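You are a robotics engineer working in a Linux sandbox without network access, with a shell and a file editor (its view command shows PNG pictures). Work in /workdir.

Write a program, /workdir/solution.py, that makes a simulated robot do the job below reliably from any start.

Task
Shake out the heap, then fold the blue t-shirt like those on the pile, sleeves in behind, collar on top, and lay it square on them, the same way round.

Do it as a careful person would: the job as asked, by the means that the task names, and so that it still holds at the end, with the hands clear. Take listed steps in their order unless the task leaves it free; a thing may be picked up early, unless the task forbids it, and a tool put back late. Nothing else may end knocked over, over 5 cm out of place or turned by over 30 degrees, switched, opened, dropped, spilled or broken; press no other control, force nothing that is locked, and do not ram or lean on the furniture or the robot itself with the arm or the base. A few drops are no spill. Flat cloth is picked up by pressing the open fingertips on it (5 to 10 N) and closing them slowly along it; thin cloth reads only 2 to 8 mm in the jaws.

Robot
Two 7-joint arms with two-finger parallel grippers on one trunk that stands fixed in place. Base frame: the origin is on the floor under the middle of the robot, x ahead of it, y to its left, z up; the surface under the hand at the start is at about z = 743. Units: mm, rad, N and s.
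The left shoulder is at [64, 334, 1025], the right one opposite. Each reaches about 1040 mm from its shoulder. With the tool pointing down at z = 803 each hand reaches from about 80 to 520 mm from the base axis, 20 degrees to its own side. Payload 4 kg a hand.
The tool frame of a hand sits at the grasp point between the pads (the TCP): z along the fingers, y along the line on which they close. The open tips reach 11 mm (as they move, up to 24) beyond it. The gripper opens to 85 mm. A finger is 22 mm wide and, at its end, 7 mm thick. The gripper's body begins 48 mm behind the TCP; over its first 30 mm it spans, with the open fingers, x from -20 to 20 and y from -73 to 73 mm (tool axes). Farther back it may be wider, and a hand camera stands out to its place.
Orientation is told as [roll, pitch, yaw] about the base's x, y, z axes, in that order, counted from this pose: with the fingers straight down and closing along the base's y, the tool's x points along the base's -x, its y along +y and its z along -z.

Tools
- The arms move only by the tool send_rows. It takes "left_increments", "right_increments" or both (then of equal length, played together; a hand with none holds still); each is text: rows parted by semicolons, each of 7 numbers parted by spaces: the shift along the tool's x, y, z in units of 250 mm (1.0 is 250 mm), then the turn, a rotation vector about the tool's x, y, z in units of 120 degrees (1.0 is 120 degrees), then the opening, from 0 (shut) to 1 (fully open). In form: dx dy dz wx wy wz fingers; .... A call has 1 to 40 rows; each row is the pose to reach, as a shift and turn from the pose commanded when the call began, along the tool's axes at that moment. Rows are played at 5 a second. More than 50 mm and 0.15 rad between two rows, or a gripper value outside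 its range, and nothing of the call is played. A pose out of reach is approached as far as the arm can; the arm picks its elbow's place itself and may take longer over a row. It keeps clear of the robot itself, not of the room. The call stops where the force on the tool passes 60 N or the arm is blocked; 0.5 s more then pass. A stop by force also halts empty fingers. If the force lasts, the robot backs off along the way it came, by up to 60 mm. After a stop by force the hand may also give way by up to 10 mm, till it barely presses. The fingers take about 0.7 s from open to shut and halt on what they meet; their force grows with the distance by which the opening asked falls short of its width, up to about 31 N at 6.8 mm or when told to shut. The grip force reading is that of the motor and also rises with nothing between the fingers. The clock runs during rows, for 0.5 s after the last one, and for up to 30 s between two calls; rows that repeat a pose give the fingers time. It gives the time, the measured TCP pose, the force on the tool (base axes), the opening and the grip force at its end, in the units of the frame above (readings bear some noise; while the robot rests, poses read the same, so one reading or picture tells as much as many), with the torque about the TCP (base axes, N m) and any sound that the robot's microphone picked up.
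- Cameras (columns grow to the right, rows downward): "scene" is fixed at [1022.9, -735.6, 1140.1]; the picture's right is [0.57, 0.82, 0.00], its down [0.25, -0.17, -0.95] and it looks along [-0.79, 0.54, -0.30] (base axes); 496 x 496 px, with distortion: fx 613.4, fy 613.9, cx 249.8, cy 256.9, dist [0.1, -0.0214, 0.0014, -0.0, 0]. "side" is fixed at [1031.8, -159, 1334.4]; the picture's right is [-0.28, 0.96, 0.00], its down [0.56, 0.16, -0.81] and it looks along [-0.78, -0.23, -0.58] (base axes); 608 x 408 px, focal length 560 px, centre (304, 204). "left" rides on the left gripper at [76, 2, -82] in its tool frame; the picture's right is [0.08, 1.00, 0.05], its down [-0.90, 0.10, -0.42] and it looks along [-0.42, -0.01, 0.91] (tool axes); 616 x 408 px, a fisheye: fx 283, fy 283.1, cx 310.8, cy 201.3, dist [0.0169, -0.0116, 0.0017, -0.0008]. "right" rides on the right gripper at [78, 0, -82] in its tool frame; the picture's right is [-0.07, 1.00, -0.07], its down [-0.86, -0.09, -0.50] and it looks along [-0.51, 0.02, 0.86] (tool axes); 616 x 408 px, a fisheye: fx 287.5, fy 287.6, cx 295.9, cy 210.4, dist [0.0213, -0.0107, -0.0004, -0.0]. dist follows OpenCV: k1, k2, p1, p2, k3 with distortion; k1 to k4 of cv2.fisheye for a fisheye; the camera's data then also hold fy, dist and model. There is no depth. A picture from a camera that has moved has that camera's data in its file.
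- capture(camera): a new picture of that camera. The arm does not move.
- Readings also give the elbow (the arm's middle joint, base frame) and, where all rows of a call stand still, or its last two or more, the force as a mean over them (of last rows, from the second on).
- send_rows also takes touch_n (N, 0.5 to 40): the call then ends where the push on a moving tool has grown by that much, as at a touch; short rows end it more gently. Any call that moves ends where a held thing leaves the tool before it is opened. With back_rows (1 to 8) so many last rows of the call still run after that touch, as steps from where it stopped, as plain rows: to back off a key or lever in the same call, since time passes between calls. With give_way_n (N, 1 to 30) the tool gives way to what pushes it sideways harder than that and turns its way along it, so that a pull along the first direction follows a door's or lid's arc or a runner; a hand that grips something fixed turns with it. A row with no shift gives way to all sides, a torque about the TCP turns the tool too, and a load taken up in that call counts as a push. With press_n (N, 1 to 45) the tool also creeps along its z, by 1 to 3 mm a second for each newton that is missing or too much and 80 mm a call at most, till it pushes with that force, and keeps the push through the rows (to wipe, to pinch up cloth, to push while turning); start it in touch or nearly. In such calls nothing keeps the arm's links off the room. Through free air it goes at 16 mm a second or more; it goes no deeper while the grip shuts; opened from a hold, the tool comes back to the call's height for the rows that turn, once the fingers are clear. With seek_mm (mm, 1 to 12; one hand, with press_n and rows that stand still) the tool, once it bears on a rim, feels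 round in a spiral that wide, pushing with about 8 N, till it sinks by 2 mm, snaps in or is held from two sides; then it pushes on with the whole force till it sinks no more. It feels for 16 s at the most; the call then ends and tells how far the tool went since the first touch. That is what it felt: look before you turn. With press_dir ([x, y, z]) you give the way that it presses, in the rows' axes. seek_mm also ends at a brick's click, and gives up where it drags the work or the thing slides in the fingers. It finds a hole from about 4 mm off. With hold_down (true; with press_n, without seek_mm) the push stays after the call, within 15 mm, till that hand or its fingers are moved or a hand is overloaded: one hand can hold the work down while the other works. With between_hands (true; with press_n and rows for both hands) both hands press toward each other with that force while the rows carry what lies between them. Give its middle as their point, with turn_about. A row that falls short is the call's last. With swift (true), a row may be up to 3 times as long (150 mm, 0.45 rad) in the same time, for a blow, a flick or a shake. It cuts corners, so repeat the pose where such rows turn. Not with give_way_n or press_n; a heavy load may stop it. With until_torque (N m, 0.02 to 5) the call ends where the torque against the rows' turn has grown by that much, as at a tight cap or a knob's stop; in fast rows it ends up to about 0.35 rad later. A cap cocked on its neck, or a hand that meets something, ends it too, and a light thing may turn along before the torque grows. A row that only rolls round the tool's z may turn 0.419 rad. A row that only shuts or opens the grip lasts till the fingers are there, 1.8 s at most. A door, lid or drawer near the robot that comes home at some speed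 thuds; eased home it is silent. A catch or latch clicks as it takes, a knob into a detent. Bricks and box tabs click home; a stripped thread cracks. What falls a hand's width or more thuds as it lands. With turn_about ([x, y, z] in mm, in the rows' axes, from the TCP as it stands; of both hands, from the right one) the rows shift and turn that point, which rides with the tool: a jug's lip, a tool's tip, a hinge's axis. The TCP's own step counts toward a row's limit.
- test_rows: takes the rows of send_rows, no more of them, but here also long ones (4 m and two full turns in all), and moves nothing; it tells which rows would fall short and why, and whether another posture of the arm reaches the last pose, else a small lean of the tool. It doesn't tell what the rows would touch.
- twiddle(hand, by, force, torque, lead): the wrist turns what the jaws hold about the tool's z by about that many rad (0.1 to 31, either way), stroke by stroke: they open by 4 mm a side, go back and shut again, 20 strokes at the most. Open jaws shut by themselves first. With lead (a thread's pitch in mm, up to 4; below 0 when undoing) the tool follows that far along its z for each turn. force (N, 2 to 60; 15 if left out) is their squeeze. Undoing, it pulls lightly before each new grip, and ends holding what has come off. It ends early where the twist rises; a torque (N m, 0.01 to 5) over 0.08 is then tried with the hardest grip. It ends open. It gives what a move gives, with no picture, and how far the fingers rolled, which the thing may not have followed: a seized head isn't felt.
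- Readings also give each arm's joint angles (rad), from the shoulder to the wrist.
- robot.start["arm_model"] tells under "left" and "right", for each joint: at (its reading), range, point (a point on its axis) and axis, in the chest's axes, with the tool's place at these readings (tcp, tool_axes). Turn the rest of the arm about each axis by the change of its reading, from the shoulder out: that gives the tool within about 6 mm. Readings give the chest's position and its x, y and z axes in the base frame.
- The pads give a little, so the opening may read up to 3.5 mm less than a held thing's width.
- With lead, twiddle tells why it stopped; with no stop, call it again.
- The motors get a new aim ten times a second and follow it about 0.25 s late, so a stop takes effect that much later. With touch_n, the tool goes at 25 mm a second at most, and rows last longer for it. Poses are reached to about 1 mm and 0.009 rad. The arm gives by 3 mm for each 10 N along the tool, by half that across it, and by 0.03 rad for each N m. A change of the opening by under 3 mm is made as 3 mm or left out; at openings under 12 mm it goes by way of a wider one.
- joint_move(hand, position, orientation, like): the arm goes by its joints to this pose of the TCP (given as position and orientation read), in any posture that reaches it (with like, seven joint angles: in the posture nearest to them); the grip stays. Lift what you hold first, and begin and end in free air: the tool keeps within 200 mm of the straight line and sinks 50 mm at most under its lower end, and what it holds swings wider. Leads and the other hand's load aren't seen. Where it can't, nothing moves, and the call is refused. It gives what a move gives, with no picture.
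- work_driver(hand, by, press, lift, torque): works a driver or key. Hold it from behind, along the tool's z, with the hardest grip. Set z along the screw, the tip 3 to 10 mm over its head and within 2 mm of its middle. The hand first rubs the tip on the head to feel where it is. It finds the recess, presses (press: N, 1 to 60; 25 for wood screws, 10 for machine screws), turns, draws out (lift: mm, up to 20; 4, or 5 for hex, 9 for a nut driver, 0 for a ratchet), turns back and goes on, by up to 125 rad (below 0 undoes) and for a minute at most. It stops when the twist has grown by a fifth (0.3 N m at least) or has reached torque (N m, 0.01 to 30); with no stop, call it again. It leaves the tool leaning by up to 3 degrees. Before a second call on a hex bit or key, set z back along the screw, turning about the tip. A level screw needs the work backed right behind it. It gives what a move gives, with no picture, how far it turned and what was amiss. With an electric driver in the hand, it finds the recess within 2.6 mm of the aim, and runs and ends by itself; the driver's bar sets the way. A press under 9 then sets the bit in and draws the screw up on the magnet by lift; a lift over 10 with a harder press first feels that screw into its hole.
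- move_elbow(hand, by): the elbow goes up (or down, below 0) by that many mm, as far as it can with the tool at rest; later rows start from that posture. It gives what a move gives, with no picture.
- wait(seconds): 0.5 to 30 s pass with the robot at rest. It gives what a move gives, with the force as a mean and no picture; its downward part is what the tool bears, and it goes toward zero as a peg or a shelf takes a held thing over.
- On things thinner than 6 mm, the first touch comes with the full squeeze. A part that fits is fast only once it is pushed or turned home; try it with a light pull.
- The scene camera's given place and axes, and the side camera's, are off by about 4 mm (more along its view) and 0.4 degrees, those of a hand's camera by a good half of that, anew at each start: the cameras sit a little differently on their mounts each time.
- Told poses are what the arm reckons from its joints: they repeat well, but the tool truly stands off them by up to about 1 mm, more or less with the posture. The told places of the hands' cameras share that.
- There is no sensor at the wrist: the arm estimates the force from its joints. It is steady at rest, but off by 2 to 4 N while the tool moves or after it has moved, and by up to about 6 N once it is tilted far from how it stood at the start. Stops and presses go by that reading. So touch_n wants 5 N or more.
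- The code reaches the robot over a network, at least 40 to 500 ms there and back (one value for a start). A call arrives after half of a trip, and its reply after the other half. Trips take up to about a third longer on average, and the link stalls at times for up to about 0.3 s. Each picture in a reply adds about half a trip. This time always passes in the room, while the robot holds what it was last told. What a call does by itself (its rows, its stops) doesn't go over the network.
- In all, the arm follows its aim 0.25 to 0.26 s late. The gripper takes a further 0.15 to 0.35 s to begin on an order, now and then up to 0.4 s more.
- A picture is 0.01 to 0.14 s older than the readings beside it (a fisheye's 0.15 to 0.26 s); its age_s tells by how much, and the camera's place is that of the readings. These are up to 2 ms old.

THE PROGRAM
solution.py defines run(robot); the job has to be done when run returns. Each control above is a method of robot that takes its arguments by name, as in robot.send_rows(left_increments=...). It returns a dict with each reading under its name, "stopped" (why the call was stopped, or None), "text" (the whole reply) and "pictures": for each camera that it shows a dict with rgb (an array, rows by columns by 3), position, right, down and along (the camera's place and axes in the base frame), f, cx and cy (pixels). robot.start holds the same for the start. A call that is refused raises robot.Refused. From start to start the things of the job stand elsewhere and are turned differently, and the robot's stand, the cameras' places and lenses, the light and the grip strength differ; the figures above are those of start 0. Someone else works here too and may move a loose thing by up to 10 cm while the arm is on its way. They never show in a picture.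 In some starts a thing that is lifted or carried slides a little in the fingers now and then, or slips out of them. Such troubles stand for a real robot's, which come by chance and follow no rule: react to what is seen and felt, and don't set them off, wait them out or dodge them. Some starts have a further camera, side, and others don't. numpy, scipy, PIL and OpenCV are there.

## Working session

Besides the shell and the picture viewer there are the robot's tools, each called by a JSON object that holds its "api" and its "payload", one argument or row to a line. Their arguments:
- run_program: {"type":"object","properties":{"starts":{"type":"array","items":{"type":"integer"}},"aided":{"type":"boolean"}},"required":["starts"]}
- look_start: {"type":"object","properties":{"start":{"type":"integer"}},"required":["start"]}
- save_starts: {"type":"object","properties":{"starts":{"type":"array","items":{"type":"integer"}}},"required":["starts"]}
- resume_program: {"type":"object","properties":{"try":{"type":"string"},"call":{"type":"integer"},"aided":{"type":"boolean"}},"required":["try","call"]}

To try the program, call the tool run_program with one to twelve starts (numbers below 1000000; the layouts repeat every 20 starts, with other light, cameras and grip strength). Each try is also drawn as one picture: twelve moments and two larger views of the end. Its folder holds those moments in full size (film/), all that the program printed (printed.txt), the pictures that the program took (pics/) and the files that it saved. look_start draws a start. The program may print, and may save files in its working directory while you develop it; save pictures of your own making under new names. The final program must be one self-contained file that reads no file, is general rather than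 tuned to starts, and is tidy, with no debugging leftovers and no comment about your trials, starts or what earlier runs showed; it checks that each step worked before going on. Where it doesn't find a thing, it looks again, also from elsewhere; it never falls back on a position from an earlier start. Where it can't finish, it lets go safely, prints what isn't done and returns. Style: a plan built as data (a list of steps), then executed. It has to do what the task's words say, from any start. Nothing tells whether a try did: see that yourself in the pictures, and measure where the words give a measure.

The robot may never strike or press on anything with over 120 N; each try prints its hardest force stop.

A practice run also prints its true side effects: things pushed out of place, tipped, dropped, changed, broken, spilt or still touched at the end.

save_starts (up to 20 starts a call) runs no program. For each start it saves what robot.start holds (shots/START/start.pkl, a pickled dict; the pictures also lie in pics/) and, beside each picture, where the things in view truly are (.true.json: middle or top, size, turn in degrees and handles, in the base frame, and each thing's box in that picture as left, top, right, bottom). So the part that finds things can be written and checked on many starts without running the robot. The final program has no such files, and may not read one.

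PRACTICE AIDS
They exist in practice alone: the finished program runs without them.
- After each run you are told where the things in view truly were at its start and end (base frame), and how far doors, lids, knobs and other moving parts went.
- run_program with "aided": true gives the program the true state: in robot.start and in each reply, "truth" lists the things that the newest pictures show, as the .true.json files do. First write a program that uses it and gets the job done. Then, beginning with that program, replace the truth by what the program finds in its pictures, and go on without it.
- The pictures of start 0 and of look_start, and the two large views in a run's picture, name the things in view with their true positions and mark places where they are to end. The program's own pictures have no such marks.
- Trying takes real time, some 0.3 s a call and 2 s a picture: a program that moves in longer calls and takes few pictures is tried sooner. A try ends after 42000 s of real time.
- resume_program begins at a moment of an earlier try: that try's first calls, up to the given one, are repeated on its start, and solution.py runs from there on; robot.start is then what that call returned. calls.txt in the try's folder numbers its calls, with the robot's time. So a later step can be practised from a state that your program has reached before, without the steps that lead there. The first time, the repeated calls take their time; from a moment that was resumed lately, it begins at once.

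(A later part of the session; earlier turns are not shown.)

View /workdir/dev/o.png

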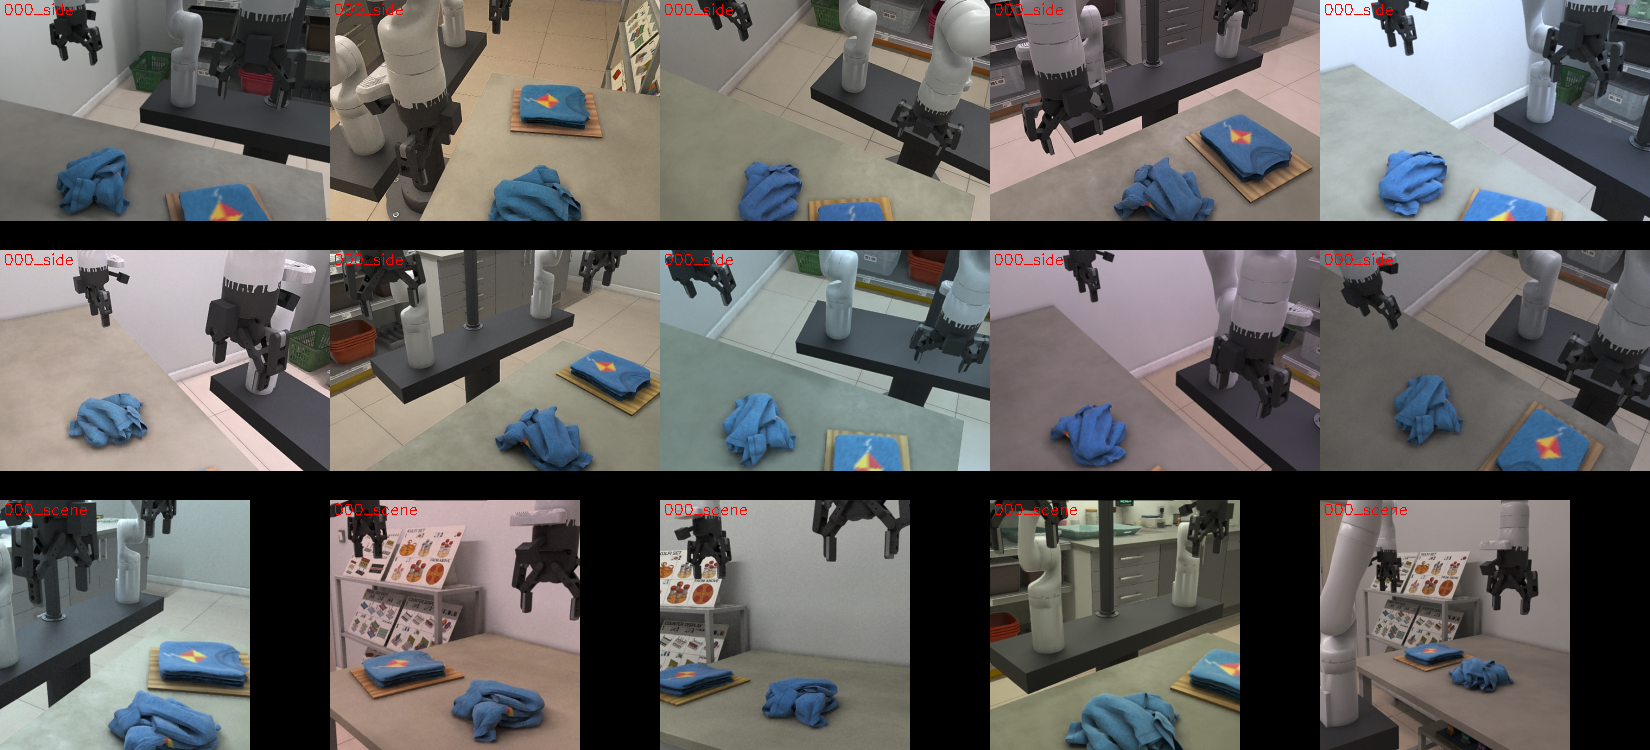

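```bash
cd /workdir && wc -l dev/main.py && sed -n 1,520p dev/main.py
```

```text
1008 dev/main.py
"""Shakes out a t-shirt, folds it like those on the pile and lays it square on them.

The heap is shaken and spread until its outline is that of a shirt lying on its front.
The sleeves and the hem are folded onto its back, and the packet is turned over onto the pile.
Lengths are in mm and angles in rad, in the base frame.
"""
from collections import namedtuple
from itertools import combinations
import pickle, time  # DEV

import cv2
import numpy as np
from scipy import ndimage
from scipy.spatial import cKDTree
from scipy.spatial.transform import Rotation as Rot
np.set_printoptions(precision=1, suppress=True, linewidth=200)  # DEV
T0 = time.time()  # DEV
def note(*a):  # DEV
    with open('log.txt', 'a') as f: print(*[f'{v:.2f}' if isinstance(v, float) else v for v in a], file=f)  # DEV

# The robot.
HANDS = ('left', 'right')
UP = np.array([0.0, 0.0, 1.0])
DOWN = np.diag([-1.0, 1.0, -1.0])
UPPER_ARM, FOREARM, WRIST = 420.8, 314.4, 309.5
OPEN = 85.0
THINNEST = 0.8          # shut jaws read more than this when they hold cloth
NEAREST_X = 355.0       # the left hand stays this far ahead, clear of the right arm's base
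# Sections of a hand: distance behind the TCP, half depth, half width when shut, share of the opening.
HAND_SECTIONS = ((-15, 12, 10, 0.5), (20, 14, 22, 0.5), (50, 22, 35, 0.5), (85, 40, 66, 0),
                 (120, 46, 48, 0), (160, 48, 48, 0), (200, 48, 48, 0))

# The table, and the grid onto which pictures are mapped.
NOMINAL_TABLE = 743.0
BOARD_RIM = 33.0
CELL = 2.0
MAP_X, MAP_Y = np.meshgrid(np.arange(1150, 150, -CELL), np.arange(350, -1250, -CELL), indexing='ij')
MAP = np.stack([MAP_X, MAP_Y], -1)
WORK_AREA = (MAP_X > 380) & (MAP_X < 1000) & (MAP_Y < 100) & (MAP_Y > -1100)
SEARCH_SPOTS = ((450, -750), (450, -430), (550, -150), (550, 50), (750, -350), (750, -700))

# The shirt: u runs to the right of its middle as seen from the front, v up from the hem.
HEM, SEAM, SHOULDER, MOTIF = (150, 0), (138, 393), (122, 399), (0, 310)
HALF = np.array([HEM, (154, 255), (198, 240), (247, 325), SEAM, (66, 420), (55, 435), (25, 424)], float)
PATTERN = np.vstack([HALF, HALF[::-1] * (-1, 1)])
FACING = 0.5            # cloth is laid out along this heading, so the left hand reaches both its ends


def mirror(point):
    return -point[0], point[1]


# Where the left and the right hand may take a flat shirt. The first hold lays it on its front
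# with the collar near; each of the others lays it so that an earlier one comes into reach.
HOLDS = ((mirror(SHOULDER), SHOULDER), (mirror(HEM), HEM), (SHOULDER, HEM), (HEM, SHOULDER), (HEM, mirror(HEM)),
         (mirror(SHOULDER), mirror(HEM)), (mirror(HEM), mirror(SHOULDER)), (SHOULDER, mirror(SHOULDER)))


class Setback(Exception):
    """A step did not come out as meant."""


# ---------------------------------------------------------------- geometry

def unit(v):
    return np.asarray(v, float) / (np.linalg.norm(v) + 1e-12)


def heading(a):
    return np.array([np.cos(a), np.sin(a)])


def angle(v):
    return float(np.arctan2(v[1], v[0]))


def wrap(a, period=2 * np.pi):
    return (a + period / 2) % period - period / 2


def across(v):
    return np.array([-v[1], v[0]])


def at(xy, z):
    return np.array([xy[0], xy[1], z], float)


def distance(a, b):
    return np.linalg.norm(np.subtract(a, b), axis=-1)


def resample(polygon, step):
    ring = np.vstack([polygon, polygon[:1]])
    s = np.r_[0, np.cumsum(distance(ring[1:], ring[:-1]))]
    return np.column_stack([np.interp(np.arange(0, s[-1], step), s, c) for c in ring.T])


class Frame:
    """Axes on the table: v along the direction, u to the left of it."""

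    def __init__(self, origin, direction):
        self.origin, self.direction = np.asarray(origin, float), direction
        self.ahead = heading(direction)
        self.left = across(self.ahead)

    def place(self, u, v):
        return self.origin + self.left * u + self.ahead * v

    def local(self, xy):
        return (xy - self.origin) @ self.left, (xy - self.origin) @ self.ahead


class Box(Frame):
    """The smallest rectangle round some points, with its v axis nearest to a given direction."""

    def __init__(self, points, direction):
        centre, _, degrees = cv2.minAreaRect(points.astype('f4'))
        super().__init__(centre, wrap(direction + wrap(np.radians(degrees) - direction, np.pi / 2)))
        self.width, self.length = (np.ptp(c) for c in self.local(points))

    def beyond(self, xy):
        u, v = self.local(xy)
        return np.maximum(abs(u) - self.width / 2, abs(v) - self.length / 2)


# ---------------------------------------------------------------- arms

class Pose(namedtuple('Pose', 'p lean turn gap')):
    """The TCP, the way the fingers lean from straight down, the heading of the tool's x, the opening."""

    @property
    def axes(self):
        swing = Rot.from_rotvec([self.lean[1], -self.lean[0], 0])
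        return (swing * Rot.from_euler('z', self.turn + np.pi)).as_matrix() @ DOWN

    @property
    def tips(self):
        """The middle between the fingertips, at the height of their lowest corner."""
        axes = self.axes
        out = 24 - 57 * (1 - np.sqrt(1 - ((self.gap / 2 - 6) / 57) ** 2))
        return self.p + axes[:, 2] * out - UP * (11 * abs(axes[2, 0]) + (self.gap / 2 + 7) * abs(axes[2, 1]))

    def shifted(self, by):
        return self._replace(p=self.p + by)

    def opened(self, gap):
        """Another opening, with the fingertips staying where they are."""
        other = self._replace(gap=gap)
        return other.shifted(self.tips - other.tips)


class Arms:
    """Moves both hands through absolute poses."""

    def __init__(self, robot):
        self.robot = robot
        self.reading = start = robot.start
        self.shoulder, self.pose = {}, {}
        self.gripping = ()
        for hand in HANDS:
            self.shoulder[hand] = np.add(start['chest position'], start['arm_model'][hand]['point'][1])
            self.pose[hand] = Pose(None, None, 0.0, min(start[hand + '_gripper_width'], OPEN))
            self.sync(hand)

    def sync(self, hand):
        axes = Rot.from_euler('xyz', self.reading[hand + '_orientation']).as_matrix() @ DOWN
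        lean = unit(axes[:2, 2]) * np.arccos(np.clip(-axes[2, 2], -1, 1))
        turn = angle(Rot.from_rotvec([-lean[1], lean[0], 0]).apply(axes[:, 0]))
        old = self.pose[hand]
        self.pose[hand] = Pose(np.array(self.reading[hand + '_position']), lean, old.turn + wrap(turn - old.turn), old.gap)

    def holds(self, hand):
        return self.pose[hand].gap == 0 and self.reading[hand + '_gripper_width'] > THINNEST

    def bearing(self, hand, point):
        return angle(point[:2] - self.shoulder[hand][:2])

    def reaches(self, hand, pose):
        """Whether the wrist is in range and, with the elbow up, not bent too far."""
        fingers = pose.axes[:, 2]
        wrist = pose.p - WRIST * fingers - self.shoulder[hand]
        far = np.linalg.norm(wrist)
        if not 270 < far < 718:
            return False
        slant = np.arccos((FOREARM ** 2 + far ** 2 - UPPER_ARM ** 2) / (2 * FOREARM * far))
        out = wrist / far
        return np.arccos((out * np.cos(slant) - unit(UP - out * out[2]) * np.sin(slant)) @ fingers) < 1.9

    def reach(self, hand, tips, turn=None, lean=(0.0, 0.0), gap=0.0):
        """The pose with the fingertips there, leaning outward as little as the arm allows."""
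        bearing = self.bearing(hand, tips)
        turn = bearing if turn is None else np.clip(turn, bearing - 2.3, bearing + 2.3)
        for more in np.arange(0, 1.9, 0.02):
            pose = Pose(np.zeros(3), lean + heading(bearing) * more, turn, gap)
            pose = pose.shifted(tips - pose.tips)
            if self.reaches(hand, pose):
                return pose
        note('unreachable', hand, tips)  # DEV
        raise Setback('a place is out of reach')

    def rows(self, paths):
        texts = {}
        for hand, path in paths.items():
            back = self.pose[hand].axes.T
            rows = [(*(back @ (q.p - self.pose[hand].p) / 250),
                     *(Rot.from_matrix(back @ q.axes).as_rotvec() / np.radians(120)), q.gap / OPEN) for q in path]
            texts[hand + '_increments'] = '; '.join(' '.join(f'{v:.5f}' for v in row) for row in rows)
        return texts

    def route(self, way, step):
        """Rows through a list of stations, each of which gives a pose for the same hands."""
        paths = {hand: [self.pose[hand]] for hand in way[0]}
        for station in way:
            legs = [(path, path[-1], station[hand]) for hand, path in paths.items()]
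            count = int(np.ceil(max(max(distance(a.p, b.p) / step, 1,
                                        np.hypot(distance(a.lean, b.lean) * 1.2, b.turn - a.turn) / 0.12)
                                    for _, a, b in legs)))
            for path, a, b in legs:
                path += [Pose(*(x + (y - x) * (i + 1) / count for x, y in zip(a, b))) for i in range(count)]
        return {hand: path[1:] for hand, path in paths.items()}

    def play(self, paths, **options):
        for first in range(0, max(map(len, paths.values())), 40):
            part = {hand: path[first:first + 40] for hand, path in paths.items()}
            self.reading = self.robot.send_rows(**self.rows(part), **options)
            self.pose.update({hand: path[-1] for hand, path in part.items()})
            stopped = self.reading['stopped']
            short = max(distance(self.reading[hand + '_position'], self.pose[hand].p) for hand in part) > 15
            r = self.reading  # DEV
            note(f"  {r['clock']:.0f} R{time.time()-T0:.0f}", *[f"{h[0]}{np.round(self.pose[h].tips).astype(int).tolist()} e{distance(r[h+'_position'], self.pose[h].p):.0f} F{r[h+'_force'][2]} w{r[h+'_gripper_width']} J{r[h+'_joint angles'][6]:.1f}" for h in part], r['text'][:300].replace('\n', ' ') if short and 'touch_n' not in options else (stopped or '')[:90])  # DEV
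            if stopped or short:
                for hand in part:
                    self.sync(hand)
            if not all(self.holds(hand) for hand in self.gripping):
                raise Setback('the shirt is not in the fingers')
            if stopped and 'touch_n' in options:
                return True
            if stopped or short:
                raise Setback('a move was cut short')
        return False

    def move(self, *way, step=44.0, rest=0, **options):
        """Goes through the stations and tells whether a touch ended the move."""
        return self.play(self.route(way + way[-1:] * rest, step), **options)

    def can_move(self, *way):
        paths = {hand: [station[hand] for station in way] for hand in way[0]}
        try:
            text = self.robot.test_rows(**self.rows(paths))['text']
        except self.robot.Refused as refusal:
            text = str(refusal)
        if 'every row is in reach' not in text: note('cannot', text[:300])  # DEV
        return 'every row is in reach' in text

    def pinch(self, poses, toward=(0, 0)):
        """Sets the open fingertips on the cloth and shuts them along it, toward one finger if asked."""
        self.move(raised(poses, 70), raised(poses, 35), rest=2)
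        paths = {}
        for hand, pose in poses.items():
            self.sync(hand)
            paths[hand] = [pose.shifted(UP * height) for height in (14, 4, 0)]
            for i, gap in enumerate([*np.linspace(pose.gap, 0, 7)[1:], 0]):
                # The slight twist keeps a row from waiting for the fingers.
                twisted = pose.opened(gap)._replace(turn=pose.turn + 0.008 * (1 - i % 2))
                paths[hand].append(twisted.shifted(at(toward, 0) * (pose.gap - gap) / 2))
        self.gripping = tuple(poses)
        self.play(paths)

    def release(self, *way, **options):
        self.gripping = ()
        self.move(*way, **options)

    def let_go(self, *hands):
        opened = {hand: self.pose[hand].opened(45) for hand in hands}
        self.release(opened, {hand: self.reach(hand, q.tips + UP * 100, q.turn, q.lean, q.gap) for hand, q in opened.items()})


def raised(poses, height):
    return {hand: pose.shifted(UP * height) for hand, pose in poses.items()}


class Pair:
    """Both hands as one bar, which faces at right angles to the line between them."""

    def __init__(self, arms):
        self.arms = arms
        left, right = (arms.pose[hand].tips[:2] for hand in HANDS)
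        self.centre, self.width, self.facing = (left + right) / 2, distance(left, right), facing_of(left, right)
        self.turn = {hand: arms.pose[hand].turn - self.facing for hand in HANDS}
        self.splay = {hand: max(0, arms.pose[hand].lean @ unit(right - left) * side) for hand, side in zip(HANDS, (1, -1))}

    def at(self, centre, z, facing, pitch=0.0, gap=0.0):
        bar = Frame(centre, facing)
        return {hand: self.arms.reach(hand, at(bar.place(side * self.width / 2, 0), z), facing + self.turn[hand],
                                      bar.ahead * pitch - bar.left * side * self.splay[hand], gap)
                for hand, side in zip(HANDS, (1, -1))}


def facing_of(left, right):
    return wrap(angle(left - right) - np.pi / 2)


# ---------------------------------------------------------------- pictures

def to_cell(xy):
    return tuple(np.clip(np.round((MAP[0, 0, i] - xy[..., i]) / CELL).astype(int), 0, MAP.shape[i] - 1) for i in (0, 1))


def contour(mask):
    ring = max(cv2.findContours(mask.astype('u1'), cv2.RETR_EXTERNAL, cv2.CHAIN_APPROX_NONE)[0], key=len)[:, 0]
    return ndimage.gaussian_filter1d(MAP[ring[:, 1], ring[:, 0]], 1.0, axis=0, mode='wrap')


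def area(mask):
    return mask.sum() * CELL ** 2


def patches(mask, least):
    """The connected parts of a mask with at least that area, the largest first."""
    labels, _ = ndimage.label(mask)
    sizes = np.bincount(labels.ravel())[1:] * CELL ** 2
    return [labels == i + 1 for i in np.argsort(-sizes) if sizes[i] >= least]


def is_blue(colour):
    return ndimage.binary_opening(colour[..., 2] > 1.73 * colour[..., 0])


def is_motif(colour):
    return ndimage.binary_opening(colour[..., 0] > 1.6 * colour[..., 2])


class Picture:
    """A picture of the right hand's camera."""

    def __init__(self, arms):
        reply = arms.robot.capture(camera='right')
        self.camera, self.tool = reply['pictures']['right'], arms.pose['right']
        self.eye = np.array(self.camera['position'])
        self.truth = reply.get('truth')  # DEV

    def flatten(self, z, pile=None):
        """Its colours on the grid at that height, as shares of the table's, and how steeply each cell is seen."""
        camera = self.camera
        rays = np.dstack([MAP, np.full(MAP_X.shape, z)]) - self.eye
        x, y, depth = (rays @ camera[name] for name in ('right', 'down', 'along'))
        off = np.hypot(x, y) + 1e-9
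        theta = np.arctan2(off, depth)
        scale = theta * np.polyval([*camera['dist'][::-1], 1], theta ** 2) / off
        column, row = camera['f'] * x * scale + camera['cx'], camera['fy'] * y * scale + camera['cy']
        rows, columns = camera['rgb'].shape[:2]
        seen = (theta < 1.0) & (column > 2) & (column < columns - 3) & (row > 2) & (row < rows - 3)
        seen &= ~self.behind_fingers(rays)
        if pile:
            for height in (z, pile.top):
                seen &= pile.box.beyond(self.eye[:2] + rays[..., :2] * (self.eye[2] - height) / (self.eye[2] - z)) > 16
        colour = cv2.remap(camera['rgb'], column.astype('f4'), row.astype('f4'), cv2.INTER_LINEAR) + 6.0
        return colour / np.median(colour[seen & WORK_AREA], axis=0), seen * -rays[..., 2] / np.linalg.norm(rays, axis=-1)

    def behind_fingers(self, rays):
        axes, half = self.tool.axes, self.tool.gap / 2
        eye, rays = (self.eye - self.tool.p) @ axes, rays @ axes
        hidden = np.zeros(MAP_X.shape, bool)
        for face in (14, -14):
            share = (face - eye[0]) / np.minimum(rays[..., 0], -1e-6)
            y, z = abs(eye[1] + share * rays[..., 1]), eye[2] + share * rays[..., 2]
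            hidden |= (share < 1) & (z < 15) & (y < half + 16 + np.clip(-5 - z, 0, 45)) & ((y > half - 5) | (z < -22))
        return hidden


def mosaic(views):
    """Flattened pictures as one, each cell taken from where it is seen most steeply."""
    weights = [steep[..., None] ** 24 for _, steep in views]
    colour = (sum(view[0] * weight for view, weight in zip(views, weights)) + 1e-30) / (sum(weights) + 1e-30)
    return colour, np.max([steep for _, steep in views], axis=0)


def find_table_edge(colour, steep):
    """The near edge of the table, as a frame whose v runs onto the table."""
    shade = np.log(colour)
    change = np.linalg.norm(np.roll(shade, 2, 0) - np.roll(shade, -2, 0), axis=-1)
    seen = ndimage.binary_erosion(steep > 0, iterations=2)
    y = np.arange(-900, -100, 8.0)
    lines = []
    for x in np.arange(226, 450, 2.0):
        for slope in np.arange(-0.2, 0.2, 0.005):
            cells = to_cell(np.column_stack([x + slope * (y + 500), y]))
            sample = np.sort(change[cells][seen[cells]])
            if len(sample) > 30 and sample[len(sample) * 3 // 10] > 0.06:
                lines.append((sample[len(sample) * 3 // 10], x, slope))
    if not lines:
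        return None
    outermost = max(x for _, x, _ in lines)
    _, x, slope = max(line for line in lines if line[1] > outermost - 16)
    return Frame((x, -500), -np.arctan(slope))


Pile = namedtuple('Pile', 'box top motif')


def find_folded(picture, z):
    """The rectangle and the middle of the motif of a folded shirt whose top is near that height."""
    colour, _ = picture.flatten(z)
    found = []
    for patch in patches(ndimage.binary_opening(ndimage.binary_fill_holes(is_blue(colour)), iterations=2), 20000):
        motif = patches(patch & is_motif(colour), 800)
        box = Box(contour(patch), 0.0)
        if motif and area(patch) > 0.82 * box.width * box.length:
            found.append((area(patch) / (box.width * box.length), patch, box, MAP[motif[0]].mean(0)))
    if not found:
        return None
    _, patch, box, motif = max(found, key=lambda entry: entry[0])
    inside = ndimage.binary_erosion(patch, iterations=3)

    def pale_tail(direction):
        """The motif has a pale string, which hangs away from the collar."""
        u, v = Frame(motif, direction).local(MAP)
        red = colour[..., 0][inside & (abs(u) < 18) & (v < -54) & (v > -95)]
        return np.percentile(red, 95) if len(red) else 0

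    return Box(contour(patch), max(box.direction + np.arange(4) * np.pi / 2, key=pale_tail)), motif


Fit = namedtuple('Fit', 'misfit matrix')


class Shirt:
    """The shirt as it is seen lying on the table."""

    def __init__(self, mask, colour):
        self.mask = mask
        self.points, self.outline = MAP[mask], contour(mask)
        self.centre = self.points.mean(0)
        self.openness = area(mask) / cv2.contourArea(PATTERN.astype('f4'))
        motif = mask & is_motif(colour)
        self.face_up = area(motif) > 400
        self.motif = MAP[motif].mean(0) if self.face_up else None

    def corners(self):
        disc = cv2.getStructuringElement(cv2.MORPH_ELLIPSE, (35, 35)).astype('f4')
        filled = cv2.filter2D(self.mask.astype('f4'), -1, disc / disc.sum())[to_cell(self.outline)]
        filled = ndimage.gaussian_filter1d(filled, 2.0, mode='wrap')
        sharpest = filled == ndimage.minimum_filter1d(filled, 41, mode='wrap')
        return list(self.outline[sharpest & (filled < max(0.39, filled.min() + 0.04))])

    def edge_point(self, near, outward):
        """Where the cloth ends on a line through a point."""
        u, v = Frame(near, angle(outward)).local(self.points)
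        along = np.sort(v[(abs(u) < 8) & (abs(v) < 70)])
        if len(along) < 4:
            raise Setback('an edge of the shirt is not where it should be')
        return near + outward * (along[-4:].mean() + 1)

    def corner_grip(self, corner):
        """The place, the closing direction and the opening for pinching up a corner."""
        inward = unit(self.points[distance(self.points, corner) < 45].mean(0) - corner)
        return corner + inward * 17, across(inward), 46.0

    def pattern_grip(self, fit, point):
        """The same for a point of the pattern."""
        place = np.array([*point, 1]) @ fit.matrix
        if point[1] == SHOULDER[1]:
            up = unit(fit.matrix[1])
            return self.edge_point(place, up) - up * 7, up, 36.0
        outward = unit(np.array([np.sign(point[0]), -1]) @ fit.matrix[:2])
        away = distance(self.outline, place)
        near = self.outline[away < away.min() + 50]
        return self.corner_grip(near[np.argmax(near @ outward)])

    def half_widths(self, frame, side, stations):
        u, v = frame.local(self.points)
        return np.array([np.max(side * u[abs(v - station) < 12], initial=0) for station in stations])

    def fit(self):
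        """The affine map from the pattern to the table that suits the outline best."""
        tree = cKDTree(self.outline)
        model = resample(PATTERN, 10)
        lifted = np.column_stack([model, np.ones(len(model))])
        trust = np.where(abs(model[:, 0]) > 156, 0.2, 1.0)
        fits = []
        for direction in np.arange(0, 2 * np.pi, 0.4):
            up = heading(direction)
            matrix = np.vstack([-across(up), up, self.centre - 225 * up])
            for i in range(40):
                miss, nearest = tree.query(lifted @ matrix)
                target, weight = self.outline[nearest], trust / (1 + (miss / max(8, 40 - 2 * i)) ** 2)
                if i < 20:
                    middle, aim = (np.average(p, axis=0, weights=weight) for p in (model, target))
                    m = (model - middle).T @ ((target - aim) * weight[:, None])
                    right = unit([m[0, 0] + m[1, 1], m[0, 1] - m[1, 0]])
                    matrix = np.vstack([right, across(right), aim - middle @ np.vstack([right, across(right)])])
                else:
                    root = np.sqrt(weight)[:, None]
                    matrix = np.linalg.lstsq(lifted * root, target * root, rcond=None)[0]
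            misfit = np.average(np.minimum(miss, 30), weights=trust) + 20 * abs(np.linalg.svd(matrix[:2])[1] - 1).sum()
            if self.face_up:
                misfit += distance(self.motif, np.array([*MOTIF, 1]) @ matrix) / 15
            else:
                matrix[0] *= -1
            fits.append(Fit(misfit, matrix))
        return min(fits, key=lambda fit: fit.misfit)


# ---------------------------------------------------------------- the job

class Job:
    def __init__(self, robot):
        self.arms = Arms(robot)
        self.table = NOMINAL_TABLE
        self.table_edge = self.pile = self.shirt = self.body = self.collar = None
        self.spreads = 0
        self.count = 0  # DEV

    def snap(self, *cameras):  # DEV
        for c in cameras:  # DEV
            if c in self.arms.robot.start['pictures']: self.arms.robot.capture(camera=c)  # DEV
    def keep(self, name, pictures):  # DEV
        self.count += 1  # DEV
        cams = [dict(p.camera, tool=(p.tool.p, p.tool.axes), gap=p.tool.gap, truth=p.truth) for p in pictures]  # DEV
```

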